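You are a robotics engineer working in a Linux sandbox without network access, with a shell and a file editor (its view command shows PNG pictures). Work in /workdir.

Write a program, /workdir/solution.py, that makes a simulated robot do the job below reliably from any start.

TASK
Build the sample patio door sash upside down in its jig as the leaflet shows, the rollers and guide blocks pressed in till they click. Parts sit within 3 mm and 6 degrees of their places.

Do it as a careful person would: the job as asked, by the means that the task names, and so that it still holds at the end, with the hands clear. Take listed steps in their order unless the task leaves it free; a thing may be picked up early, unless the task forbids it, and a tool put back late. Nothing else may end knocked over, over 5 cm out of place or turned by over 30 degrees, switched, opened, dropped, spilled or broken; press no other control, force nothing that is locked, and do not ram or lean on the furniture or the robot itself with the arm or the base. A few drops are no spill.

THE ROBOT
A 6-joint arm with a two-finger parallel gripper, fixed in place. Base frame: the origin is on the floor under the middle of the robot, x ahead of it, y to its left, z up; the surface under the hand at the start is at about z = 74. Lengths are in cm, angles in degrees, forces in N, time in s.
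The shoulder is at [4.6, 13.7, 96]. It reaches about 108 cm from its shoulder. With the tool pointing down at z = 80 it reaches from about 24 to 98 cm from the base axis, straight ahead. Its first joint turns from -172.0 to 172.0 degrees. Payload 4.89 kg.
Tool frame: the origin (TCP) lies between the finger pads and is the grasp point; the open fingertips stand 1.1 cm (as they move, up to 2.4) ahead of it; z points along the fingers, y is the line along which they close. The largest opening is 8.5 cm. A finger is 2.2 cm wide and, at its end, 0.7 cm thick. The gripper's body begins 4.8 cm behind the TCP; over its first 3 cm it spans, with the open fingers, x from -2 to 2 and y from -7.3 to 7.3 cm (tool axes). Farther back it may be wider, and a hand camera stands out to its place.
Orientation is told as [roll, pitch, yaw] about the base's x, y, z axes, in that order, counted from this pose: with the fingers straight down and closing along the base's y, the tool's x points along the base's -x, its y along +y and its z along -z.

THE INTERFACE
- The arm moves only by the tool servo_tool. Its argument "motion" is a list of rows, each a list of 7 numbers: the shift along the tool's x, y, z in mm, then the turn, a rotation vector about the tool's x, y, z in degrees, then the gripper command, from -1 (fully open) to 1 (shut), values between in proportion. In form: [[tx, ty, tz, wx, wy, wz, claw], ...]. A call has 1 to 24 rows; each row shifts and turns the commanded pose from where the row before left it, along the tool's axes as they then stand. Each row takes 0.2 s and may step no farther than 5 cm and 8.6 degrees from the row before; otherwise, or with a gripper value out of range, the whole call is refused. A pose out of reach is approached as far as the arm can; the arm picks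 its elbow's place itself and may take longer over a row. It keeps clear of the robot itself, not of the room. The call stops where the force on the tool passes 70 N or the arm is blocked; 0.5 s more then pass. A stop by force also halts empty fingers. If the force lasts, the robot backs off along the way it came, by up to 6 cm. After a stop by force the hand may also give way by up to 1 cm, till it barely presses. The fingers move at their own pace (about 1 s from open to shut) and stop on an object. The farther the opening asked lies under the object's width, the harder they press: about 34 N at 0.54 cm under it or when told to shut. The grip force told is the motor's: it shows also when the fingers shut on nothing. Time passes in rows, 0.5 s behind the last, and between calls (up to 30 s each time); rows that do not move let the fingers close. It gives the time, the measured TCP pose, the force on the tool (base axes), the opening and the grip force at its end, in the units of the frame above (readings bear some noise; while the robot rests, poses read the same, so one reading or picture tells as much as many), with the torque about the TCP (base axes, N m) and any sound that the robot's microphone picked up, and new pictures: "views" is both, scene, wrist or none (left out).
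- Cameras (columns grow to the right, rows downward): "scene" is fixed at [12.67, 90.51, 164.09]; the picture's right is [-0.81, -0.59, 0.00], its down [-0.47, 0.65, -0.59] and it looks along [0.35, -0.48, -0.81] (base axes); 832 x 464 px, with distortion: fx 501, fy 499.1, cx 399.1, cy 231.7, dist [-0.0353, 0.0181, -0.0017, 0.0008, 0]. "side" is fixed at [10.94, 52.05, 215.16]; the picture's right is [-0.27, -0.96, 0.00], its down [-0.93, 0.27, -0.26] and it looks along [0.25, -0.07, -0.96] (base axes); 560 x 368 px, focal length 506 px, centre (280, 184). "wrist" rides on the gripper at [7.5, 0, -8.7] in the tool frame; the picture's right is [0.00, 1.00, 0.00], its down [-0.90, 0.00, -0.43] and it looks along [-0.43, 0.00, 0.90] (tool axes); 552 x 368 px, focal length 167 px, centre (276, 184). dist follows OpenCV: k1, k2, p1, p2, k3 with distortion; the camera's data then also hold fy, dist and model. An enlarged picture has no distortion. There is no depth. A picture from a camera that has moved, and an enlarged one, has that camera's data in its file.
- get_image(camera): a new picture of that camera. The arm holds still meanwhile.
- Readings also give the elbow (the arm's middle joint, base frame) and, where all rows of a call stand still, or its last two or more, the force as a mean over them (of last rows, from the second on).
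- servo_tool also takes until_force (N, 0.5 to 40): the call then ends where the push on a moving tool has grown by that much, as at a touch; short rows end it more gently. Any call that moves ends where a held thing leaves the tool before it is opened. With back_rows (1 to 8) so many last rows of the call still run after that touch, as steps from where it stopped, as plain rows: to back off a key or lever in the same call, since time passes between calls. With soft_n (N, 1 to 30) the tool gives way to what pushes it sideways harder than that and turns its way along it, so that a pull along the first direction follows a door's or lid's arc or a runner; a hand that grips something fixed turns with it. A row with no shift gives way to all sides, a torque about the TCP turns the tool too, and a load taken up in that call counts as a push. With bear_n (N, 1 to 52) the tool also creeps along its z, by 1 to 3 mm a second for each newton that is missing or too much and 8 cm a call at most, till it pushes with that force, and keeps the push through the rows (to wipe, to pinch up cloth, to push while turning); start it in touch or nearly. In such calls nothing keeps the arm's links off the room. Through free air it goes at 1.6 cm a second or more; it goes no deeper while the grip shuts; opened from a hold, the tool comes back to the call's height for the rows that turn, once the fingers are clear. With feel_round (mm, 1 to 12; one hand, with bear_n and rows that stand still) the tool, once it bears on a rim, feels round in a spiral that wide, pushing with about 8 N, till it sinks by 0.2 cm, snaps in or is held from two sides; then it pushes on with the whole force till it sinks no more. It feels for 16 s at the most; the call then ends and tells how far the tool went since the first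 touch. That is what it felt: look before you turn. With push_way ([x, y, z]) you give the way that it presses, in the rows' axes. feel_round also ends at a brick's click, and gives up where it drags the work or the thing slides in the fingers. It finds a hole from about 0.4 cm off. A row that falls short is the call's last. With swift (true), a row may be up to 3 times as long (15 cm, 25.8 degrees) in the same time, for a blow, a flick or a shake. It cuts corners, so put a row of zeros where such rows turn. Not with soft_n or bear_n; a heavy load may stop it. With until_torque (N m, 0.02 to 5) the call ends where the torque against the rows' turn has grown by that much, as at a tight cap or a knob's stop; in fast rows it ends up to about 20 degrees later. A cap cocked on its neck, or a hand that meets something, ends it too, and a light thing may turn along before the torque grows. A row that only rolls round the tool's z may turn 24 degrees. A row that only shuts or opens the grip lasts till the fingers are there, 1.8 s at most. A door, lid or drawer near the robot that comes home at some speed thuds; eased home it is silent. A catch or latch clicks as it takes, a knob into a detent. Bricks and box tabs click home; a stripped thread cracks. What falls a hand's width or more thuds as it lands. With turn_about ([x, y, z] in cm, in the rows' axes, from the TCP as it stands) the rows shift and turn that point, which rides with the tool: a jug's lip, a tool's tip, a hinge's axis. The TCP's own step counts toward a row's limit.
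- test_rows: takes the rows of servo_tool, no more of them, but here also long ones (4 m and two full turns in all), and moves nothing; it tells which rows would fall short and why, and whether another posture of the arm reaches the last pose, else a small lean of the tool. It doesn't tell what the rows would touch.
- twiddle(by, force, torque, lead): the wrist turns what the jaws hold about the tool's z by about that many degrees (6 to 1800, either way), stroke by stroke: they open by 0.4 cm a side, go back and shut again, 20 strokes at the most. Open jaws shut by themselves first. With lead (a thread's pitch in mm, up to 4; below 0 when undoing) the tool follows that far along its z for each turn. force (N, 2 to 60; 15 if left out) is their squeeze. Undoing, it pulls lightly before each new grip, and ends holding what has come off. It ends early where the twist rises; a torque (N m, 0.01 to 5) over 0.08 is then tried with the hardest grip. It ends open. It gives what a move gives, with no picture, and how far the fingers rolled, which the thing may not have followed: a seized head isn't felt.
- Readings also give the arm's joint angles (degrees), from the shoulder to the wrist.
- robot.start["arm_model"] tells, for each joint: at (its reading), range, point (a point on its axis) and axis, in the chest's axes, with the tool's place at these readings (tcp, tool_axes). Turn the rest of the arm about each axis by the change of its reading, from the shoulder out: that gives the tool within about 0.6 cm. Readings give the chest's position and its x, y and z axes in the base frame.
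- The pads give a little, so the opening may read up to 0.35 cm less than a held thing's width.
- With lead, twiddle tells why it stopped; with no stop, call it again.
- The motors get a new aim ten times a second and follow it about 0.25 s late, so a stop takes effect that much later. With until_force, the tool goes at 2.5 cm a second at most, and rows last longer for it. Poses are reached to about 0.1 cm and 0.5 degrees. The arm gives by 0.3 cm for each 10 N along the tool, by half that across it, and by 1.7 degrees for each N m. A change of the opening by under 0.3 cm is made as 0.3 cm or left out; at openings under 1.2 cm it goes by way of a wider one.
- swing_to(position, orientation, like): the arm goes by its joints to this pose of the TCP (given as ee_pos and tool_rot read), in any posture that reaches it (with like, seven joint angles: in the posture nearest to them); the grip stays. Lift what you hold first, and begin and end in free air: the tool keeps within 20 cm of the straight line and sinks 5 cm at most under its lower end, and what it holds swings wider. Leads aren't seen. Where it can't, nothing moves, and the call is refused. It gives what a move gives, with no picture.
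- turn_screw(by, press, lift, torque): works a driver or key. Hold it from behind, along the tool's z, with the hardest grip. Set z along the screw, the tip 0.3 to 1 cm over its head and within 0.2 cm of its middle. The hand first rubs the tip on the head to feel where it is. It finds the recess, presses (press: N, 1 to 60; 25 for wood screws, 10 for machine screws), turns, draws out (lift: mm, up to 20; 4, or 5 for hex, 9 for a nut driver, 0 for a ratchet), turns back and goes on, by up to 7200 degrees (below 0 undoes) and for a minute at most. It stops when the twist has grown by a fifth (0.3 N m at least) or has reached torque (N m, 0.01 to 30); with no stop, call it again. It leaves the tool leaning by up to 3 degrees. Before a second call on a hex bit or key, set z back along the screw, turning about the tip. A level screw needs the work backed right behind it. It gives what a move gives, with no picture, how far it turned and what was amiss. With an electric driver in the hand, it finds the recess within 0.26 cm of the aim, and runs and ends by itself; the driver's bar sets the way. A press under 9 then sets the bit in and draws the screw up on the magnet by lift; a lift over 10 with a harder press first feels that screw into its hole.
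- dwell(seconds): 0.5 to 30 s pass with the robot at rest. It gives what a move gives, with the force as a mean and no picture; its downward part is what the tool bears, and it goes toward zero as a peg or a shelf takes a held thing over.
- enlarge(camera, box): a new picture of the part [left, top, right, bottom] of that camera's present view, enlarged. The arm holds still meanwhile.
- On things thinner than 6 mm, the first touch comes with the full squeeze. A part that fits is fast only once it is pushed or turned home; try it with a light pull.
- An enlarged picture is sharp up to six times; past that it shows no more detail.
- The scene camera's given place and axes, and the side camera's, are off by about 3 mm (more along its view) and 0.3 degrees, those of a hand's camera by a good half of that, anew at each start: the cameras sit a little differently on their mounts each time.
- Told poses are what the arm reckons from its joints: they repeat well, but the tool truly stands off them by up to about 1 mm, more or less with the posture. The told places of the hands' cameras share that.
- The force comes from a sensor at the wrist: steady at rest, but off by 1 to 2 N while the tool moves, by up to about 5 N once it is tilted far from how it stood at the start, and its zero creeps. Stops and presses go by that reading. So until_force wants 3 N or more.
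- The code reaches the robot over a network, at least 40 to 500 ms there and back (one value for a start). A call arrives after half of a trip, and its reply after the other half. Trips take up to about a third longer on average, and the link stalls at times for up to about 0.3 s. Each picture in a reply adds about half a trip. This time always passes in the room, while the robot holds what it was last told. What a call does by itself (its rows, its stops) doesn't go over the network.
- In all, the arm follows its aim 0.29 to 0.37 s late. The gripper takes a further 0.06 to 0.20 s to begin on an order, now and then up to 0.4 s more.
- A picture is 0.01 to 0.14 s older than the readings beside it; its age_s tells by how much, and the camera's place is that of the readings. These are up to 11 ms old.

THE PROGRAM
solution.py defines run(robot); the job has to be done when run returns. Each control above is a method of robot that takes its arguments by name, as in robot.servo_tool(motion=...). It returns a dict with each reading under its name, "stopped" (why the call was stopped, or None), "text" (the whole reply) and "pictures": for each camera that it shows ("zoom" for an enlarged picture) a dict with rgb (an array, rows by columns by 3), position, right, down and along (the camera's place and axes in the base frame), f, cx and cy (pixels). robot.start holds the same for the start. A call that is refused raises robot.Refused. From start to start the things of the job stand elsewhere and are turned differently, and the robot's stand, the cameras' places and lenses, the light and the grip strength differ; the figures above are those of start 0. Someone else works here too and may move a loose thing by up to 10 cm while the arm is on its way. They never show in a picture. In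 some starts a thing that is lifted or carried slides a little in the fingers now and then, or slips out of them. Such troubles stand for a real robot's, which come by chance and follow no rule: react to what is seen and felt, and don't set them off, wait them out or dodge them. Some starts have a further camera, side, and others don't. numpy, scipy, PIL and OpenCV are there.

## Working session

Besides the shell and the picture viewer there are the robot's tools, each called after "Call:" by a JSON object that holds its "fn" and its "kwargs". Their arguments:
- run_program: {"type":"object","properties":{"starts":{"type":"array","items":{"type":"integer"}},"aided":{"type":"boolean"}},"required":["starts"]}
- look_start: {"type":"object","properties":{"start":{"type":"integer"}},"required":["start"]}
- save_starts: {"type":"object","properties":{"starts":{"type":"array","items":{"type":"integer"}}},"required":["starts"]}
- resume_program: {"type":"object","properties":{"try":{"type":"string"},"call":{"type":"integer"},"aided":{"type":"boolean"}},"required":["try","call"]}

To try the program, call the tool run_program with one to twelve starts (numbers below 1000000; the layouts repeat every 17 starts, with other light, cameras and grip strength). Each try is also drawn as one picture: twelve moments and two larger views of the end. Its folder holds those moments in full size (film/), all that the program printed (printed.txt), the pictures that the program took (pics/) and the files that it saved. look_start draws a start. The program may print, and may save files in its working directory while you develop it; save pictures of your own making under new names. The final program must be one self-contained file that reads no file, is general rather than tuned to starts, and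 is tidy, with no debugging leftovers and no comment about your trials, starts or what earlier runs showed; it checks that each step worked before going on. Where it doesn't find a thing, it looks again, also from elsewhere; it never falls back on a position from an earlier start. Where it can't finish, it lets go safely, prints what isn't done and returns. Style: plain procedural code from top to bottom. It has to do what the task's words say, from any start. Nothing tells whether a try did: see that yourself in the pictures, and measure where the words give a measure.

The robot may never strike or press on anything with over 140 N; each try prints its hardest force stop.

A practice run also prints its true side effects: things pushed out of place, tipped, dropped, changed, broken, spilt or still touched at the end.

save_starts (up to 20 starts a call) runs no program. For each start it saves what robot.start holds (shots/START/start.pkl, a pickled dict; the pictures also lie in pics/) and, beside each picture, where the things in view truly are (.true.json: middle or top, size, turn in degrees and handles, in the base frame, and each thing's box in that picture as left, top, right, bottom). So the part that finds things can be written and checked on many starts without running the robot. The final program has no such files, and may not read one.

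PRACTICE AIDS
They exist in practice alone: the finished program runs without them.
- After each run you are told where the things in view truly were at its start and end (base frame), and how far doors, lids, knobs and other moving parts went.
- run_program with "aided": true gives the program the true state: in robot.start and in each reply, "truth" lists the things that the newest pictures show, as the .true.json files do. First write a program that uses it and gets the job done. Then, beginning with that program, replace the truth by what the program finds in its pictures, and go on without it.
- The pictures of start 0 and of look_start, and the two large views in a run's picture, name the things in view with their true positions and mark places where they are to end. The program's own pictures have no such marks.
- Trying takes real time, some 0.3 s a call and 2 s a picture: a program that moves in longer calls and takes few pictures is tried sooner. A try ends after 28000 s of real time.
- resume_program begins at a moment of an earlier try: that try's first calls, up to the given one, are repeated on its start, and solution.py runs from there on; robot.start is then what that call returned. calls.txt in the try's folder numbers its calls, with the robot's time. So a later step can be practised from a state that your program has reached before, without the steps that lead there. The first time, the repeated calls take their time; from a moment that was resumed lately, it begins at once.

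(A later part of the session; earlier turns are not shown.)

```bash
cd /workdir; sed -n 1,330p src/f_task.py
```

```text
# ---------------------------------------------------------------- the steps of the leaflet

def step_of(name, kind, place, bases, depth, yaw=0):
    """place is the part's middle in the jig, bases what it goes into or onto, and depth how far."""
    return Record(name=name, kind=kind, place=frame(place, (0, 0, yaw)), bases=bases, depth=depth, clicks=kind in (ROLLER, GUIDE))


STEPS = [
    step_of('head rail', HEAD_RAIL, (0, 0, 2.4), ['jig'], 1.65),
    step_of('first lower peg', PEG, (-SOCKET, 0, 3.9), ['head rail'], 2.6),
    step_of('second lower peg', PEG, (SOCKET, 0, 3.9), ['head rail'], 2.6),
    step_of('first stile', STILE, (-SOCKET, 0, 10), ['head rail'], 2.4),
    step_of('second stile', STILE, (SOCKET, 0, 10), ['head rail'], 2.4, 180),
    step_of('pane', PANE, (0, 0, 9.9), ['first stile', 'second stile'], 12.8),
    step_of('first upper peg', PEG, (-SOCKET, 0, 15.9), ['first stile'], 2.6),
    step_of('second upper peg', PEG, (SOCKET, 0, 15.9), ['second stile'], 2.6),
    step_of('roller rail', ROLLER_RAIL, (0, 0, 18.2), ['first stile', 'second stile'], 2.4),
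    step_of('first roller', ROLLER, (-ROLLER_POCKET, 0, 19.9), ['roller rail'], 2.35),
    step_of('second roller', ROLLER, (ROLLER_POCKET, 0, 19.9), ['roller rail'], 2.35),
    step_of('first guide block', GUIDE, (-SOCKET, 0, 20.3), ['roller rail'], 1.2),
    step_of('second guide block', GUIDE, (SOCKET, 0, 20.3), ['roller rail'], 1.2),
    step_of('dust seal', SEAL, (0, 0, 20.4), ['roller rail'], 1.2),
]
FITTINGS = {step.name: step for step in STEPS if step.bases == ['roller rail']}
HOVER = 2.0


def goal_of(step):
    """Where a part belongs, going by where the things that take it really stand."""
    bases = [world.built[name] for name in step.bases]
    if len(bases) == 1:
        return bases[0].pose @ inv(bases[0].place) @ step.place
    ends = np.array([base.pose[:3, 3] for base in bases])
    yaw = np.degrees(np.arctan2(*(ends[1] - ends[0])[1::-1]))
    return frame(ends.mean(0) + [0, 0, step.place[2, 3] - bases[0].place[2, 3]], (0, 0, yaw))


def goals_of(step):
    """The goal in all its equal turns; a small part may also be let go when it is short of its seat."""
    shorts = np.arange(0, step.depth - 0.55, 0.3) if step.name in FITTINGS else [0]
    return [Record(pose=raised(goal_of(step), short) @ turn, turn=turn, short=short,
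                   rise=step.depth - short + HOVER, cost=1.5 * short, final=True)
            for turn in step.kind.alike for short in shorts]


# ---------------------------------------------------------------- taking and putting down

def close_ups(thing):
    """Pictures of a part near the fingers, taken at rest. They also tell where the tool is."""
    settle(arm.aim)
    if thing.kind is STILE:
        views = [photo(3, apply(thing.pose, (0, 0, z))) for z in (-5, 5)]
    else:
        views = [photo(3, thing.pose[:3, 3] - [0, 0, 1]) if thing.kind.half[0] < 3 else photo()]
    arm.aim = views[-1].tool
    return views


def identify(thing):
    """Takes a close look at a loose part. Tells whether it lies as was thought."""
    views = close_ups(thing)
    fits = [fit_pose(thing, pose, views, FLAT, (0.5, 0.3, 0.15)) for pose in flips(thing.kind, thing.pose, 0.7)]
    fit = max(fits, key=lambda fit: fit.evidence * (1.15 if fit is fits[0] else 1))
    note('look', thing.kind.name, show(fit.pose), np.array([f.evidence for f in fits]).round(), float(fit.quality), fit.count, 'shift', np.array(apart(fit.pose, thing.pose)), versus(thing, fit.pose))  #DEV
    if fit.quality < (0.45 if thing.kind.half.max() > 3 else 0.38) or fit.count < 10:
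        world.things = others(thing)
        raise Trouble(f'the {thing.kind.name} is not where it was')
    as_thought = fit is fits[0] and (apart(fit.pose, thing.pose) < (0.6, 8)).all()
    thing.pose = fit.pose
    return as_thought


def pick(plan):
    """Takes a part and lifts it. Does not where a close look calls for another plan."""
    thing = plan.thing
    set_opening(plan.width + plan.play)
    travel(standoff(thing.kind, thing.pose, thing.pose @ plan.tool, plan.width))
    if not (thing.kind is PANE and world.by_edge or identify(thing)):
        return False
    tool = thing.pose @ plan.tool
    above = standoff(thing.kind, thing.pose, tool, plan.width)
    arrived = settle(above) and move(tool, step=0.5, until_force=8)
    if arrived:
        set_opening(0)
    widest = max(plan.width, 2 * extent(inv(plan.tool) @ thing.kind.bulk)[1])
    if not (arrived and plan.width - 0.35 - 1.6 * (plan.skew > 0) < arm.opening < widest + 0.35):
        world.failed_grips.append(tool)
        set_opening(plan.width + plan.play)
        move(above)
        raise Trouble(f'the fingers did not get {"hold of" if arrived else "through to"} the {thing.kind.name}')
    arm.hold = arm.grip = inv(plan.tool)
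    arm.load, arm.contact, arm.down, arm.snapped = thing, apply(arm.grip, plan.contact), -tool[2, :3], False
    if not move(raised(arm.aim, lift_of(thing)), step=0.75):
        raise Trouble(f'the {thing.kind.name} did not come up')
    return True


def face_view(pane):
    """A picture of the held pane from the fixed camera, in a list, since the hand's camera sees it edge on."""
    base = min((t for t in world.things if t.kind in (JIG, HOLDER)), key=lambda t: apart(t.pose, pane.pose)[0])
    view = scene_photo((pane.pose + base.pose)[:3, 3] / 2 + [0, 0, 2], 38)
    return [view] if calibrate_scene(view, [t for t in others(pane) if apart(t.pose, base.pose)[0] < 16]) else []


def fit_held(views, wide=False):
    """Fits the held part to pictures. It may have slid between the pads, and where it fits badly or wide is set, turned.

    A guide block or the seal shows too little of itself to tell more than its shift to the side.
    """
    load, pivot = arm.load, arm.aim @ frame(arm.contact)
    small = load.kind in (GUIDE, SEAL)

    def fit_from(x, z, angle):
        freedom = (0.05, 0.01, 0, 0, 0, 0) if small else (0.2, 0.04, 0.15, 0.1, 2 if angle else 0.4, 0.3)
        pose = pivot @ frame((x, 0, z), (0, angle, 0)) @ inv(pivot) @ load.pose
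        return fit_pose(load, pose, views, freedom, (0.4, 0.25, 0.12, 0.08, 0.05)[small:], pivot)

    near = list(itertools.product((-0.5, 0, 0.5), [0] if small else (0, 0.4, 0.9)))
    far = [length * arm.down[::2] for length in np.arange(0.9, 1.5 + 2 * (fingertip(arm.opening) - arm.contact[2]), 0.4)]
    fit = fit_from(0, 0, 0)
    for shifts, angles, gain, enough in ((near, [0], 0.06, 0.68 + wide), (far, [0], 0.1, 0.45 + wide),
                                         (near + far, (-12, -5, 5, 12), 0.06, 0.5), (near, range(-90, 91, 6), 0.15, 0)):
        slid = max((fit_from(*shift, angle) for shift in shifts for angle in angles), key=lambda fit: fit.quality * (fit.count > 12))
        note('  alt', float(fit.quality), float(slid.quality), np.array(apart(fit.pose, slid.pose)), versus(load, slid.pose))  #DEV
        fit = slid if slid.quality > fit.quality + gain else fit
        if small or fit.quality > enough:
            break
    change = inv(pivot) @ fit.pose @ inv(load.pose) @ pivot  #DEV
    note('hold', load.kind.name, change[:3, 3], turn_of(change), float(fit.quality), fit.count, versus(load, fit.pose), 'prior', versus(load, load.pose)[:26])  #DEV
    return fit


def measure_hold(wide=False, sag=0):
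    """Finds how the part lies in the fingers now, if it hangs lower by sag. Gives the pictures from the hand's camera."""
    load = arm.load
    load.pose = arm.aim @ arm.hold
    views = close_ups(load)
    faces = face_view(load) if load.kind is PANE else []
    if faces or load.kind is not PANE:
        load.pose = raised(arm.aim @ arm.grip, -sag)
        load.pose = fit_held(views + faces, wide).pose
    arm.hold = inv(arm.aim) @ load.pose
    return views


def release(play=1.2):
    """Opens the fingers, lifts them off whatever they touch and draws them back from the part."""
    thing, width = arm.load, arm.opening
    thing.pose, arm.load = arm.aim @ arm.hold, None
    set_opening(width + play)
    move(raised(arm.aim, 0.6), raised(arm.aim, 0.6), standoff(thing.kind, thing.pose, raised(arm.aim, 0.6), width), step=1)


def put_down(rest, square=True):
    """Sets the held part on the bench. It is measured first if it is held square."""
    thing = arm.load
    travel(raised(rest.pose, rest.rise) @ inv(arm.hold))
    if square:
        measure_hold()
    seat = rest.pose @ inv(arm.hold)
    settle(raised(seat, rest.rise - 0.9))
    move(raised(seat, -0.4), step=0.2, until_force=4)
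    release(1.2 if square else 2)
    thing.pose = rest.pose
    if may_lean(thing):
        withdraw()
        examine(thing)
    else:
        identify(thing)


# ---------------------------------------------------------------- fitting a part

TRIALS = [(0, 0, 0), (0, 0, 0), (0.15, 0, 0), (-0.15, 0, 0), (0, 0.15, 0), (0, -0.15, 0), (0, 0, 1), (0, 0, -1),
          (0.15, 0.15, 0), (-0.15, -0.15, 0), (0.15, -0.15, 0), (-0.15, 0.15, 0)]


def height_over(pose):
    return arm.reply['ee_pos'][2] - pose[2, 3]


def line_up(step, turn, trial, views):
    """Measures what takes the held part, and brings that over its place. Gives the tool's pose at the seat."""
    for base in (world.built[name] for name in step.bases):
        fit = fit_pose(base, base.pose, views, (0.03, 0.03, 0, 0, 0, 0.1), (0.25, 0.12, 0.08))
        note('base', base.kind.name, (fit.pose - base.pose)[:3, 3], apart(fit.pose, base.pose)[1], float(fit.quality), fit.count, versus(base, fit.pose))  #DEV
        if fit.quality > 0.4 and camera_of(views[0])[2, 2] < -0.5:
            base.pose = fit.pose
    seat = goal_of(step) @ frame((*trial[:2], 0), (0, 0, trial[2])) @ turn @ inv(arm.hold)
    if not usable([raised(seat, step.depth - 0.6)], hand_boxes(arm.opening), obstacles(), 0)[0]:
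        raise Trouble(f'the {step.name} has slid too far in the fingers')
    move(raised(seat, step.depth + 1.5))
    settle(raised(seat, step.depth + 0.8))
    return seat


def enter(step, seat):
    """Lowers the held part into the mouth of its place. Tells whether it went in."""
    move(raised(seat, step.depth - 0.6), step=0.125, until_force=5)
    note('ENTRY', step.name, step.depth - height_over(seat))  #DEV
    if step.kind is not PANE or height_over(seat) > step.depth - 0.35:
        return height_over(seat) < step.depth - 0.35
    # A pane that catches by a corner turns between the pads, and the wrist feels little of it.
    free_force = arm.reply['ft_force'][2]
    move(raised(seat, step.depth - 1.8), step=0.25, until_force=5)
    arm.load.pose = arm.aim @ arm.hold
    faces = face_view(arm.load)
    if not faces and arm.reply['ft_force'][2] > free_force + 2.5:
        raise Trouble('the pane catches where it cannot be seen')
    return not faces or apart(fit_held(faces, wide=True).pose, arm.load.pose)[1] < 3


def insert(step, goal):
    """Leads the held part into its place and lets go of it."""
    travel(raised(goal.pose, goal.rise) @ inv(arm.hold))
    sag = 0
    for count, trial in enumerate(TRIALS):
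        seat = line_up(step, goal.turn, trial, measure_hold(count % 2, sag))
        if enter(step, seat):
            move(raised(seat, goal.short or -0.2), step=0.5 if step.depth > 5 else 0.25, until_force=10)
            note('MISS', height_over(seat), 'short', goal.short)  #DEV
            if height_over(seat) < max(min(1.2, step.depth - 0.7), goal.short + 0.25):
                release()
                return
        if step.kind in (GUIDE, SEAL):
            sag = np.clip(sag + height_over(seat) - step.depth, 0, 0.8)
        move(raised(seat, step.depth + 1.5), step=0.75)
    raise Trouble(f'the {step.name} would not go in')


def shut_fingers():
    """Shuts the empty fingers, to push with them."""
    set_opening(0)
    if arm.opening > 0.3:
        set_opening(arm.opening + 2)
        raise Trouble('something is between the fingers')


def hand_over(spot, yaws):
    """The tool with its shut fingertips on a spot on top of the sash, in the yaw and lean that are easiest to get to."""
    axis = unit(np.cross(spot[:3, 3] - arm.shoulder, [0, 0, 1]))
    leans = np.repeat([0, 5, 10, 15], len(yaws))
    tools = np.array([frame(turn=axis * lean) @ spot @ turned(z=yaw) @ POINTING_DOWN for lean, yaw in zip(leans, itertools.cycle(yaws))])
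    for tool in tools:
        corners = np.c_[rectangle(1.1, 0.7), np.zeros(4)] @ tool[:3, :3].T
        touching = corners[corners[:, 2] < corners[:, 2].min() + 0.04].mean(0)
        tool[:3, 3] = spot[:3, 3] - fingertip(0) * tool[:3, 2] - touching * [0.7, 0.7, 1]
    swing = np.abs(joints_for(tools)[0] - joints_for(arm.aim)[0]).max(1)
    good = joints_for(tools)[1] & usable(raised(tools, 3.5), hand_boxes(0), obstacles(), 0.3)
    return tools[(swing + 40 * leans + 2000 * ~good).argmin()]


def press(step, thing):
    """Pushes a part home with the shut fingertips, and feels whether it is at its seat."""
    rail = step.kind in (HEAD_RAIL, ROLLER_RAIL)
    shut_fingers()
    for x in (-8.6, 8.6) if rail else (0,):
        top = hand_over(goal_of(step) @ frame((x, 0, step.kind.half[2])), (90, -90) if rail else (0, 180))
        above = raised(top, max(thing.pose[2, 3] - goal_of(step)[2, 3], 0) + 2)
        travel(above)
        settle(above)
        move(raised(top, -0.6), step=0.2, until_force=7)
        note('PRESS', step.name, 7, height_over(top), show(top))  #DEV
        for force in (20, 32, 40) if step.clicks and -0.4 < height_over(top) < 0.5 else ():
            if not arm.snapped:
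                move(raised(top, -2), step=0.15, until_force=force)
                note('PRESS', step.name, force, height_over(top), arm.snapped)  #DEV
        height = height_over(top)
        move(raised(top, max(height, 0) + 2.5))
    if not -0.3 < height < 0.22:
        raise Trouble(f'the {step.name} is not at its seat')
    thing.pose = goal_of(step)


def slide(pane, shift):
    """Bears on the middle of a lying pane with the shut fingertips, slides it along and looks where it has got to."""
    top = hand_over(frame(pane.pose[:3, 3] + [0, 0, PANE.half[1]]), (0, 90, 180, 270))
    shut_fingers()
    travel(raised(top, 3.5))
    move(raised(top, -1), step=0.2, until_force=4)
    strokes = int(norm(shift) / 11) + 1
    for _ in range(strokes):
        send(line(arm.aim, frame(shift / strokes) @ arm.aim, 0.5), dict(bear_n=6, until_force=20))
        arm.aim = arm.told
    move(raised(arm.aim, 1), raised(arm.aim, 12))
    pane.pose = frame(shift) @ settled(PANE, pane.pose)
    pane.pose = fit_pose(pane, pane.pose, close_ups(pane), FLAT, (2, 1, 0.5)).pose
    identify(pane)


def count_as_built(step, thing):
    """Counts a step as done. A fitting that gave no click is looked at from the side."""
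    thing.built, thing.place, world.built[step.name] = True, step.place, thing
    world.things = others(thing) + [thing]
    if step.name in FITTINGS and not (step.clicks and arm.snapped):
        check_fittings()


def side_views(spot):
    """Two pictures of a spot on the sash from the robot's side, which show how high things stand."""
    views = [look_from(spot + world.bench[:3, :3] @ [-18, side, 12], spot, 0) for side in (-9, 9)]
    return [view for view in views if view]


def fit_in_place(step, thing, views, heights):
    """Fits a part at some heights over its seat, by the edges that an empty place would not show as well."""
    goal = goal_of(step)
    mouth = goal @ box((-13, 13), (-2, 2), (-20, min(step.depth, 2.6) + 0.25 - step.kind.half[2]))
    fit = max((fit_pose(thing, raised(goal, height), views, (0.05, 0.05, 0.1, 0.5, 0.5, 0.5), (0.3, 0.2, 0.12), masks=[mouth])
               for height in heights), key=lambda fit: fit.evidence)
    note('in place?', step.name, (fit.pose - goal)[:3, 3], turn_of(inv(goal) @ fit.pose), float(fit.quality), fit.count, versus(thing, fit.pose))  #DEV
    return fit


def check_fittings():
    """Looks whether the sash stands upright with all that was put into its roller rail at its seat."""
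    top = apply(world.built['roller rail'].pose, (0, 0, ROLLER_RAIL.half[2]))
    views = side_views(top)
    if right_sash(views):
        views = side_views(top)
    for name in [name for name in FITTINGS if name in world.built]:
        thing = world.built[name]
        fit = fit_in_place(FITTINGS[name], thing, views, [0])
        if views and (fit.quality < 0.45 or fit.pose[2, 3] > thing.pose[2, 3] + 0.25):
            world.things = others(world.built.pop(name))
            raise Trouble(f'the {name} is not at its seat')
```

```bash
cd /workdir; sed -n 330,600p src/f_task.py
```

```text
def finish(step, thing):
    """Sees that a part is in its place, presses it home where that is needed, and counts it as built."""
    thing.pose = goal_of(step)
    views = close_ups(thing)
    fit = max((fit_pose(thing, raised(thing.pose, height), views, (0.05, 0.05, 0.2, 0.5, 0.5, 0.5), (0.3, 0.2, 0.12, 0.08))
               for height in (0, 0.5, 1)), key=lambda fit: fit.quality)
    note('placed', step.name, (fit.pose - thing.pose)[:3, 3], turn_of(inv(thing.pose) @ fit.pose), float(fit.quality), fit.count, versus(thing, fit.pose))  #DEV
    if step.clicks or fit.quality < 0.5 or not same_pose(step.kind, fit.pose, thing.pose, 0.25, 2 if step.kind.half[0] < 3 else 1):
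        thing.pose = fit.pose
        press(step, thing)
    else:
        thing.pose = fit_pose(thing, thing.pose, views, (0.05, 0.05, 0, 0, 0, 0.5), (0.3, 0.12, 0.08)).pose
    count_as_built(step, thing)


def shifting_plan(thing):
    """The best way to bring a part to where it can be taken better, or None. A part is lifted twice at most for that."""
    if thing.kind is PANE:
        return min(sliding_plans(thing), key=lambda plan: plan.cost, default=None) if world.by_edge else None
    ways = [nearest_way(thing.kind, thing.pose), frame(turn=turn_of(thing.pose))][:2 if thing.kind.half.max() < 3 else 1]
    for way in ways if thing.shifts < 2 else ():
        plan = first_with_a_way(shifting_plans(thing, way))
        if plan:
            thing.shifts += 1
            return plan
    return None


def plan_for(step):
    """The best next grip for a step. Of several parts it prefers the one that the sash will hem in most."""
    loose = [thing for thing in loose_parts() if thing.kind is step.kind]
    if not loose:
        raise Trouble(f'no {step.kind.name} was found')
    later = [cost_later(thing.kind, thing.pose) * (len(loose) > 1) for thing in loose]
    plans = []
    for planner in (direct_plans, regrip_plans):
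        for thing, hemmed in zip(loose, later):
            for plan in planner(thing, goals_of(step)):
                plan.cost += max(later) - hemmed
                plans.append(plan)
        best = first_with_a_way(plans)
        if best and best.cost < HOPELESS:
            break
    parts = loose_parts()
    gaps = clearance(np.array([t.pose @ t.kind.bulk[None] for t in parts]), np.array([t.pose @ t.kind.bulk for t in loose]), 8)
    for k in np.argsort(gaps)[:(gaps < 8).sum()]:
        best = best or shifting_plan(parts[k])
    if best is None:
        raise Trouble(f'there is no way to take the {step.name}')
    return best


def plan_for_room():
    """A plan to shift a part that could not be taken from where it is once the sash stands, or None."""
    for thing in loose_parts():
        if thing.kind is not STILE and cost_later(thing.kind, thing.pose) == HOPELESS:
            plan = shifting_plan(thing)
            if plan:
                return plan
    return None


def work_on(step):
    """Moves a part on by one grip: to its place, or to where it can be taken better."""
    world.keep_out = keep_out_around(world.bench)
    world.by_edge = step.kind is PANE and any(thing.kind is PANE and abs(thing.pose[2, 1]) > 0.1 for thing in world.things)
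    plan = (step.name == 'first stile' and plan_for_room()) or plan_for(step)
    if plan.slide is not None:
        note('SLIDE', show(plan.thing.pose), plan.slide, float(plan.cost))  #DEV
        return slide(plan.thing, plan.slide)
    note('STEP', step.name, plan.thing.kind.name, float(plan.cost), 'pick', show(plan.thing.pose @ plan.tool), 'place', show(plan.goal.pose @ plan.tool), plan.width, plan.skew, plan.goal.final)  #DEV
    if not pick(plan):
        return
    if plan.goal.final:
        insert(step, plan.goal)
        finish(step, plan.thing)
    else:
        put_down(plan.goal, square=not plan.skew)


# ---------------------------------------------------------------- recovering

SURVEY_SHIFTS = (0, 4, -4)


def search_all(views):
    for kinds in ([HOLDER], [HEAD_RAIL, ROLLER_RAIL, PANE, STILE], [PEG, ROLLER, GUIDE, SEAL]):
        search(kinds, views)
    find_fallen(views)


def survey(shift):
    """Looks over the bench, forgets the loose things that have gone and finds those that are missing."""
    views = survey_views(shift)
    if right_sash(views):
        raise Trouble('the sash had tipped')
    for thing in world.things:
        if not thing.built and thing.kind is not LEAFLET:
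            fit = fit_pose(thing, thing.pose, views, FLAT, (0.3, 0.2))
            thing.pose, thing.quality = fit.pose, fit.quality
            if fit.quality < .6: note('   refit', thing.kind.name, float(fit.quality), versus(thing, fit.pose))  #DEV
    world.things = [t for t in world.things if t.built or t.kind is LEAFLET or t.quality > 0.5]
    search_all(views)
    note('survey: missing', [k.name for k, _ in STOCK if missing(k)], [(t.kind.name, versus(t, t.pose)) for t in world.things if off(t)])  #DEV


def right_sash(views):
    """Pushes the sash upright with the fingers if it has tipped against the side of the jig. Tells whether it had."""
    top = world.built.get('roller rail') or world.built.get('pane')
    if top is None:
        return False
    foot = world.jig.pose @ frame((0, 0, 0.8))
    fits = [fit_pose(top, foot @ turned(x=lean) @ inv(foot) @ top.pose, views, (0, 0.1, 0.1, 3, 0, 0), (0.8, 0.4, 0.2), foot)
            for lean in (0, -5, 5, -10, 10)]
    leaning = max(fits, key=lambda fit: fit.evidence).pose
    note('lean', apart(leaning, top.pose), np.array([f.evidence for f in fits]), versus(top, leaning))  #DEV
    if apart(leaning, top.pose)[1] < 2.5:
        return False
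    grip = frame((0, 0, top.kind.half[2]))
    upright = raised(hand_over(top.pose @ grip, (0, 180)), -2.8)
    between = frame(0.6 * ((leaning - top.pose) @ grip)[:3, 3] * [1, 1, 0]) @ upright
    set_opening(FULL_OPENING)
    travel(raised(between, 7))
    if move(between, upright, step=0.5, until_force=10):
        for opening in np.linspace(7, 2 * top.kind.half[1] + 0.4, 5):
            set_opening(opening)
        set_opening(5)
    move(raised(arm.aim, 7))
    return True


def look_in_place(step):
    """Looks whether a part that is not on the bench has got into its place, and if so finishes the step."""
    thing = part_of(step.kind, goal_of(step))
    views = side_views(apply(thing.pose, (0, 0, step.kind.half[2])))
    fit = fit_in_place(step, thing, views, np.arange(0, min(step.depth, 2.4), 0.4))
    if fit.quality > 0.45:
        thing.pose, arm.snapped = fit.pose, False
        press(step, thing)
        count_as_built(step, thing)


def lay_aside():
    """Puts the held part on the bench, whichever way it can be put down with the grip that it has."""
    thing = arm.load
    move(raised(arm.aim, 3), step=1, until_force=12)
    measure_hold(wide=True)
    for rest in sorted(resting_places(thing), key=lambda rest: rest.cost + (rest.pose @ inv(arm.hold))[2, 2] * 10):
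        tool = rest.pose @ inv(arm.hold)
        if (usable([tool], hand_boxes(arm.opening + 1.2), obstacles(), 0.05)[0]
                and route(arm.aim, raised(tool, rest.rise), carried_boxes(), obstacles())):
            return put_down(rest)
    raise Trouble(f'there is no place to put the {thing.kind.name} down')


def lower_and_release():
    move(raised(arm.aim, world.top - lowest(arm.aim @ carried_boxes())), step=0.5, until_force=4)
    release()


def withdraw():
    """Raises the empty hand above all that is on the bench."""
    rise = max(world.top + 24 - arm.aim[2, 3], 4)
    inward = unit((arm.shoulder - arm.aim[:3, 3]) * [1, 1, 0])
    for shift in ([0, 0, rise], inward * 8 + [0, 0, rise], inward * 16 + [0, 0, rise], [0, 0, 4]):
        if joints_for(frame(shift) @ arm.aim)[1][0] and route(arm.aim, frame(shift) @ arm.aim, carried_boxes(), obstacles()):
            return travel(frame(shift) @ arm.aim)


def recover(step, count):
    if arm.load and count > 4:
        lower_and_release()
    if arm.load:
        lay_aside()
    withdraw()
    survey(SURVEY_SHIFTS[count % 3])
    if missing(step.kind):
        look_in_place(step)


# ---------------------------------------------------------------- the job

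def look_around():
    """Finds the bench, the leaflet, the jig and the parts."""
    world.bench = find_bench(world.whole_view)
    unknown = [box((9, 24), (-5, 42), (0, 15)), box((13, 24), (-5, 42), (0, 31)), box((-24, 24), (-42, 42), (0, 15))]
    world.keep_out = np.concatenate([keep_out_around(world.bench), world.bench @ np.array(unknown)])
    for shift in SURVEY_SHIFTS:
        views = survey_views(shift)
        world.things = find_leaflet(views)
        if world.things:
            search([JIG], views)
        if not missing(JIG):
            break
    else:
        raise Trouble('the leaflet and the jig were not found')
    world.leaflet, world.jig = world.things
    world.built['jig'] = world.jig
    world.jig.built, world.jig.place = True, np.eye(4)
    middle = world.jig.pose[:3, 3]
    calibrate(views + [view for view in (look_from(middle + [0, 0, 28], middle, yaw) for yaw in (-100, -15, 70, 155)) if view])
    world.top = world.bench[2, 3] = world.jig.pose[2, 3]
    world.bench = refine_bench(views)
    world.keep_out = keep_out_around(world.bench)
    search_all(views)
    world.upset = any(missing(kind) for kind, _ in STOCK)


def steps_left():
    return [step for step in STEPS if step.name not in world.built]


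def build():
    """Does the steps in their order. After a trouble it looks over the bench again."""
    turns, troubles = collections.Counter(), collections.Counter()
    while steps_left():
        step = steps_left()[0]
        turns[step.name] += 1
        if turns[step.name] > 30 or troubles[step.name] > 7:
            raise Trouble(f'the {step.name} could not be brought to its place')
        try:
            if world.upset:
                recover(step, troubles[step.name] - 1)
                world.upset = False
            else:
                work_on(step)
        except (Trouble, robot.Refused) as trouble:
            print(f'At the {step.name}: {trouble}.')
            note('TROUBLE', trouble)  #DEV
            troubles[step.name] += 1
            world.upset = True
        dump(step.name + ' built' * (step.name in world.built) + ' upset' * world.upset)  #DEV


def stand_down():
    """Lets go of what is held, on the bench if that can be done, and takes the hand away."""
    for action in (lay_aside, lower_and_release, withdraw):
        try:
            if arm.load or action is withdraw:
                action()
        except (Trouble, robot.Refused) as trouble:
            print('While clearing away:', trouble)


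def run(the_robot):
    global robot
    robot = the_robot
    robot = Counted(the_robot)  #DEV
    vars(arm).update(reply=robot.start, claw=-1.0, opening=FULL_OPENING, load=None, snapped=False,
                     mount_error=np.eye(4), shoulder=np.array([6.0, 0, 96]))
    arm.whole_view = view_of(robot.start['pictures']['wrist'], True)
    arm.aim = arm.whole_view.tool
    vars(world).update(top=74.0, scene_error=np.eye(4), things=[], built={}, failed_grips=[], upset=False, by_edge=False)
    world.whole_view = view_of(robot.start['pictures']['scene'], False)
    for kind, _ in STOCK[2:]:
        kind.grips = grips_of(kind)
    try:
        look_around()
        build()
    except Exception as trouble:
        print('Stopped:', trouble)
    stand_down()
    print('Not done: ' + ', '.join(step.name for step in steps_left()) if steps_left() else 'The sash is built.')
```

```bash
cd /workdir; cat dev/hooks.py; cat dev/build.py; ls runs | tail -40
```

```text
import time as _time, warnings; warnings.filterwarnings("ignore", "Gimbal")
np.set_printoptions(precision=2, suppress=True, linewidth=200)
_log = Record(f=None, t0=_time.process_time())
def note(*a):
    if _log.f is None: _log.f = open('o.txt', 'w', buffering=1)
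    print('[%.0f]' % (_time.process_time() - _log.t0), *[('%.2f' % v if isinstance(v, float) else v) for v in a], file=_log.f)
def brief(r):
    ex = [l for l in r['text'].split('\n') if l.split(':')[0] not in ('time','ee_pos','tool_rot','ft_force','torque','gripper_width','gripper_force','joint angles','elbow','chest position','chest axes','mean force',"joints allow a turn about the tool's z of") and not l.startswith('stopped')]
    return 't%s %s %s F%s w%s %s %s' % (r['time'], r['ee_pos'], r['tool_rot'], r['ft_force'], r['gripper_width'], (r['stopped'] or '')[:90], ' '.join(ex) + (' KEYS %s' % [(k, r[k]) for k in r if k not in ('text','pictures','truth') and 'snap' in str(r[k])] if 'snap' in r['text'] else ''))
def show(T):
    return '%s %s' % (np.round(T[:3, 3], 2), np.round(Rotation.from_matrix(T[:3, :3]).as_euler('xyz', degrees=True), 1))
def keep(name, obj):
    import pickle; pickle.dump(obj, open(name + '.pkl', 'wb'))
_TN={'head rail':'head rail','corner peg':'corner peg','stile':'sash stile','pane':'acrylic pane','roller rail':'roller rail','dust seal':'dust seal','roller':'sash roller','guide block':'guide block','pane holder':'pane holder'}
def versus(thing, pose):
    c = [t for t in (getattr(world, 'truth', None) or []) if t['name'] == _TN.get(thing.kind.name)]
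    if not c: return ''
    t = min(c, key=lambda t: norm(t['centre'] - pose[:3, 3]))
    return 'ERR %s yaw %.1f/%s tilt %.1f/%s' % (np.round(pose[:3, 3] - t['centre'], 2), np.degrees(np.arctan2(pose[1, 0], pose[0, 0])), t['yaw'], np.degrees(np.arccos(min(1, abs(pose[2, 2])))), t['tilt'])
class Counted:
    def __init__(s, r, n=0): s.r = r; s.n = n; s.start = r.start; s.Refused = r.Refused
    def __getattr__(s, k):
        f = getattr(s.r, k)
        def g(**a):
            s.n += 1; out = f(**a)
            if isinstance(out, dict) and out.get('truth'): world.truth = out['truth']
            return out
        return g
def _kinds(): return {k.name: k for k in (HEAD_RAIL, ROLLER_RAIL, PEG, STILE, PANE, ROLLER, GUIDE, SEAL, JIG, HOLDER, LEAFLET)}
def dump(tag):
    import pickle
    K = {id(k): n for n, k in _kinds().items()}; K.update({id(s): i for i, s in enumerate(STEPS)})
    class P(pickle.Pickler):
        def persistent_id(s, o):
            if isinstance(o, Record) and id(o) in K: return K[id(o)]
            if isinstance(o, np.ndarray) and o.size > 50000: return 'z' + ' '.join(map(str, o.shape))
    P(open('s_%03d.pkl' % robot.n, 'wb')).dump((vars(arm), vars(world), robot.n)); note('DUMP', robot.n, tag)
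def restore(path):
    import pickle
    class U(pickle.Unpickler):
        def persistent_load(s, n): return STEPS[n] if isinstance(n, int) else np.zeros((368, 552, 3), 'f4') if n == 'none' else np.zeros(list(map(int, n[1:].split())), 'f4') if n[0] == 'z' else _kinds()[n]
    a, w, n = U(open(path, 'rb')).load(); vars(arm).update(a); vars(world).update(w)
    for kind, _ in STOCK[2:]: kind.grips = grips_of(kind)
    world.leaflet = [t for t in world.things if t.kind is LEAFLET][0]; vars(world).setdefault('failed_grips', []); vars(world).setdefault('by_edge', False); vars(arm).setdefault('down', np.array([0,0,1.]))
    return n
def off(t):
    c = [u for u in (getattr(world, 'truth', None) or []) if u['name'] == _TN.get(t.kind.name)]
    return c and t.kind is not HOLDER and 0.4 < min(norm(u['centre'] - t.pose[:3, 3]) for u in c) < 6
def resume(the_robot, path):
    global robot
    robot = Counted(the_robot, restore(path))
import sys,glob,re
final='--final' in sys.argv; args=[a for a in sys.argv[1:] if not a.startswith('--')]
out='solution.py'
for a in sys.argv:
    if a.startswith('--out='): out=a[6:]
src=''.join(open(f).read() for f in sorted(glob.glob('/workdir/src/*.py')))
if final: src=''.join(l for l in src.splitlines(True) if not l.rstrip().endswith('#DEV'))
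else: src+=open('/workdir/dev/hooks.py').read()+''.join('\n\n'+open(a).read() for a in args)
open('/workdir/'+out,'w').write(src); compile(src,out,'exec'); print(out,len(src.splitlines()),'lines')
059_start1
059_start10
059_start11
059_start2
059_start3
059_start4
059_start5
059_start7
059_start8
060_start2
061_start5
062_start7
063_start11
064_start128
065_start2
066_start128
067_start12
067_start13
067_start14
067_start15
067_start16
067_start17
067_start20
067_start22
067_start41
067_start45
067_start6
067_start9
068_start129
068_start130
068_start131
068_start132
068_start133
068_start134
068_start135
068_start136
068_start137
068_start138
068_start139
068_start140
```

```bash
cd /workdir/dev; for f in t20.py t32.py mkdump.py m_res.py m_one.py m_drop.py m_drop1.py last.sh; do echo "=== $f"; cat $f; done; nproc
```

```text
=== t20.py
from lib import *
restore('/workdir/runs/'+sys.argv[1])
kind=KINDS[sys.argv[2]]
step=[s for s in steps_left() if s.kind is kind][0]; print(step.name, 'jig',show(world.jig.pose))
thing=[t for t in loose_parts() if t.kind is step.kind][0]; print(show(thing.pose))
for grips in (thing.kind.grips, rough_grips(thing)):
    taking,plays=taking_costs(thing,grips)
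    print('taking finite',np.isfinite(taking).sum(), 'of', len(taking))
    for k in np.argsort(taking)[:4]:
        if np.isfinite(taking[k]): print('  ',show(thing.pose@grips.tools[k]),grips.widths[k],taking[k].round(2))
print('rests',len(resting_places(thing)),'direct',len(direct_plans(thing,goals_of(step))),'regrip', len(regrip_plans(thing,goals_of(step))),'shift', len(shifting_plans(thing,nearest_way(thing.kind,thing.pose))),len(shifting_plans(thing,frame(turn=turn_of(thing.pose)))))
try:
    plan=plan_for(step); print(plan.thing.kind.name,plan.cost,'pick', show(plan.thing.pose @ plan.tool), 'place', show(plan.goal.pose @ plan.tool), 'part',show(plan.goal.pose), plan.width, plan.skew, plan.goal.final)
except Trouble as t: print(t)
=== t32.py
# offline pane finding after each pane slip
from lib import *
import lib,re
all_grips(); lib.grips_of=lambda k:k.grips
for run in sys.argv[1:]:
    d='/workdir/runs/'+run; L=open(d+'/o.txt').read().split('\n')
    for i,l in enumerate(L):
        if 'TROUBLE the pane slipped' not in l: continue
        n=[int(m.group(1)) for m in (re.search(r'DUMP (\d+)',x) for x in L[i:i+3]) if m][0]
        j=[k for k in range(i,len(L)) if 'DUMP' in L[k] and int(re.search(r'DUMP (\d+)',L[k]).group(1))>n]
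        if not j: continue
        try: restore(d+'/s_%03d.pkl'%int(re.search(r'DUMP (\d+)',L[j[0]]).group(1)))
        except Exception as e: print(run,e); continue
        world.things=[t for t in world.things if t.kind is not PANE]
        fs=sorted(glob.glob(d+'/pics/*zoom.png'),key=lambda f:int(os.path.basename(f).split('_')[0]))
        S=[]
        for f in fs:
            p=json.load(open(f.replace('.png','.json')))
            if int(os.path.basename(f).split('_')[0])>n and p['f']<295 and 111<p['position'][2]<135: S.append(f)
            elif S and len(S)<6: S=[]
            if len(S)==8: break
        views=with_colours([load(f,opening=0) for f in S])
        lib.note=lambda *a:None
        gs=[locate(PANE,spot,views) for spot in stray_spots(PANE,views)]
        print(run,n,len(views),[('%s q%.2f m%.2f %s'%(show(g.pose),g.quality,g.merit,versus(g,g.pose))) for g in sorted(gs,key=lambda g:-g.merit)[:1]],[round(float(g.merit),2) for g in gs])
=== mkdump.py
# usage: mkdump.py RUN nbuilt -> RUN/s_000.pkl, state rebuilt from the run's first pictures
from lib import *
d='/workdir/runs/'+sys.argv[1]; nb=int(sys.argv[2])
_n=note; note=lambda *a:None
import lib; lib.note=note
def pics(a=0,b=9999): return [f for f in sorted(glob.glob(d+'/pics/*zoom.png'),key=lambda f:int(os.path.basename(f).split('_')[0])) if a<=int(os.path.basename(f).split('_')[0])<=b]
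arm.whole_view=load(d+'/pics/000_wrist.png'); arm.aim=arm.whole_view.tool
vars(arm).update(claw=-1.,snapped=False,load=None)
vars(world).update(top=74.0, scene_error=np.eye(4), things=[], built={}, failed_grips=[], upset=False, by_edge=False)
world.whole_view=load(d+'/pics/000_scene.png',False)
all_grips()
world.bench=find_bench(world.whole_view); world.keep_out=keep_out_around(world.bench)
V=[load(f) for f in pics()[:12]]; views=with_colours(V[:8])
world.things=find_leaflet(views); search([JIG],views)
world.leaflet,world.jig=world.things; world.built['jig']=world.jig; world.jig.built,world.jig.place=True,np.eye(4)
calibrate(views+V[8:]); world.top=world.bench[2,3]=world.jig.pose[2,3]; world.bench=refine_bench(views)
for kinds in ([HOLDER],[HEAD_RAIL,ROLLER_RAIL,PANE,STILE],[PEG,ROLLER,GUIDE,SEAL]): search(kinds,views)
for step in STEPS[:nb]:
    if len(sys.argv)>3 and step.name in sys.argv[3:]: continue
    fake_build(step)
world.things=[t for t in world.things if t.built or t.kind in (HOLDER,LEAFLET)]
world.keep_out=keep_out_around(world.bench); world.upset=True
os.chdir(d); lib.robot=Record(n=0); dump('x')
print('bench',show(world.bench),'jig',show(world.jig.pose),'leaflet',show(world.leaflet.pose))
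=== m_res.py
def run(the_robot):
    import glob, pickle
    here = np.array(the_robot.start['ee_pos'])
    for path in RESUME:
        resume(the_robot, path)
        if norm(arm.aim[:3, 3] - here) < 0.5: break
    else: raise SystemExit('no dump fits')
    if not hasattr(world, 'whole_view'):
        world.whole_view = view_of(robot.get_image(camera='scene')['pictures']['scene'], False)
    try:
        body()
    except (Trouble, robot.Refused) as trouble:
        print('Stopped:', trouble)
    stand_down()
    print('left', [step.name for step in STEPS if step.name not in world.built])
=== m_one.py
RESUME=['/workdir/runs/%s/s_%03d.pkl'%a for a in (('059_start2',594),('054_start128',339))]
def body():
    world.bench[0,3]=world.jig.pose[0,3]+3.03; world.keep_out = keep_out_around(world.bench)
    n=len(world.built)
    global steps_left
    old=steps_left
    steps_left=lambda: old() if len(world.built)==n else []
    build()
=== m_drop.py
_send, _travel = send, travel
_drop = Record(after=None, rng=None, counts={})
def travel(goal):
    if arm.load and not getattr(arm.load, 'safe', False):
        k = arm.load.kind.name
        key = (k, len(world.built))
        if _drop.rng.random() < CHANCE.get(k, 0) and _drop.counts.get(key, 0) < MOST:
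            _drop.counts[key] = _drop.counts.get(key, 0) + 1
            c = route(arm.aim, goal, carried_boxes(), obstacles())
            n = sum(len(sweep(a, b, 3)) for a, b in zip(c, c[1:])) if c else 1
            _drop.after = 1 + int(_drop.rng.integers(max(1, min(n - 2, 24))))
    try: _travel(goal)
    finally: _drop.after = None
def send(poses, options):
    if _drop.after is None or not arm.load: return _send(poses, options)
    if len(poses) <= _drop.after - 1:
        _drop.after -= len(poses); return _send(poses, options)
    n, _drop.after = _drop.after, None
    back = _send(poses[:n], options)
    if arm.stopped: return back
    note('DROP', arm.load.kind.name, show(arm.aim @ arm.hold))
    arm.claw = float(np.clip(1 - 2 * (arm.opening + 1) / FULL_OPENING, -1, 1)); _send(poses[n:n + 3] or [arm.aim], {})
    _send([arm.aim] * 3, {}); arm.claw = 1.0; _send([arm.aim] * 6, {})
    return _send([arm.aim], {})
def build_all():
    """like build, but goes on past independent steps that fail"""
    _drop.rng = np.random.default_rng(SEED + int(world.bench[0, 3] * 7 + world.bench[1, 3] * 100))
    while True:
        try: return build()
        except Trouble as t:
            step = steps_left()[0]
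            note('FAILED', step.name, t); print('FAILED', step.name, t)
            if step.kind not in (ROLLER, GUIDE, SEAL): raise
            _skip.add(step.name); world.upset = True

_skip = set()
def steps_left(): return [s for s in STEPS if s.name not in world.built and s.name not in _skip]
_print = print
def print(*a, **k):
    if k or not str(a[0]).startswith('At the'): _print(*a, **k)
=== m_drop1.py
CHANCE={'head rail':.4,'roller rail':.5,'pane':.3,'roller':.45,'guide block':.45,'dust seal':.55,'corner peg':.3,'stile':.35}; MOST=1; SEED=3
_build = build
def build():
    global build
    mine, build = build, _build
    try: build_all()
    finally: build = mine
=== last.sh
#!/bin/bash
# the log from the last drop before a FAILED line on
for d in "$@"; do echo "== $d"; python3 - $d <<'P'
import sys,re,os
L=[l.rstrip() for l in open(sys.argv[1]+'/o.txt')]
N=int(os.environ.get('N',14)); W=int(os.environ.get('W',150))
for f in [i for i,l in enumerate(L) if 'FAILED' in l]:
    s=max(i for i in range(f) if 'DROP' in L[i] or 'left the tool' in L[i])
    out=[];seen=set()
    for l in L[s:f+1]:
        if re.search('DROP|STEP|SLIDE|TROUBLE|locate .* [1-6] \[|look |FAILED|DUMP|place\?',l):
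            l=re.sub(r' +',' ',re.sub(r'^\[\d+\] *','',l)); key=l[:28] if 'DUMP' not in l else l
            if 'DUMP' in l:
                if out: out[-1]+=' @'+l.split()[1] if '@' not in out[-1] else ''
            elif key not in seen: seen.add(key); out.append(l[:W])
    print('\n'.join(out[:N])); print('  ..')
P
done
2
```

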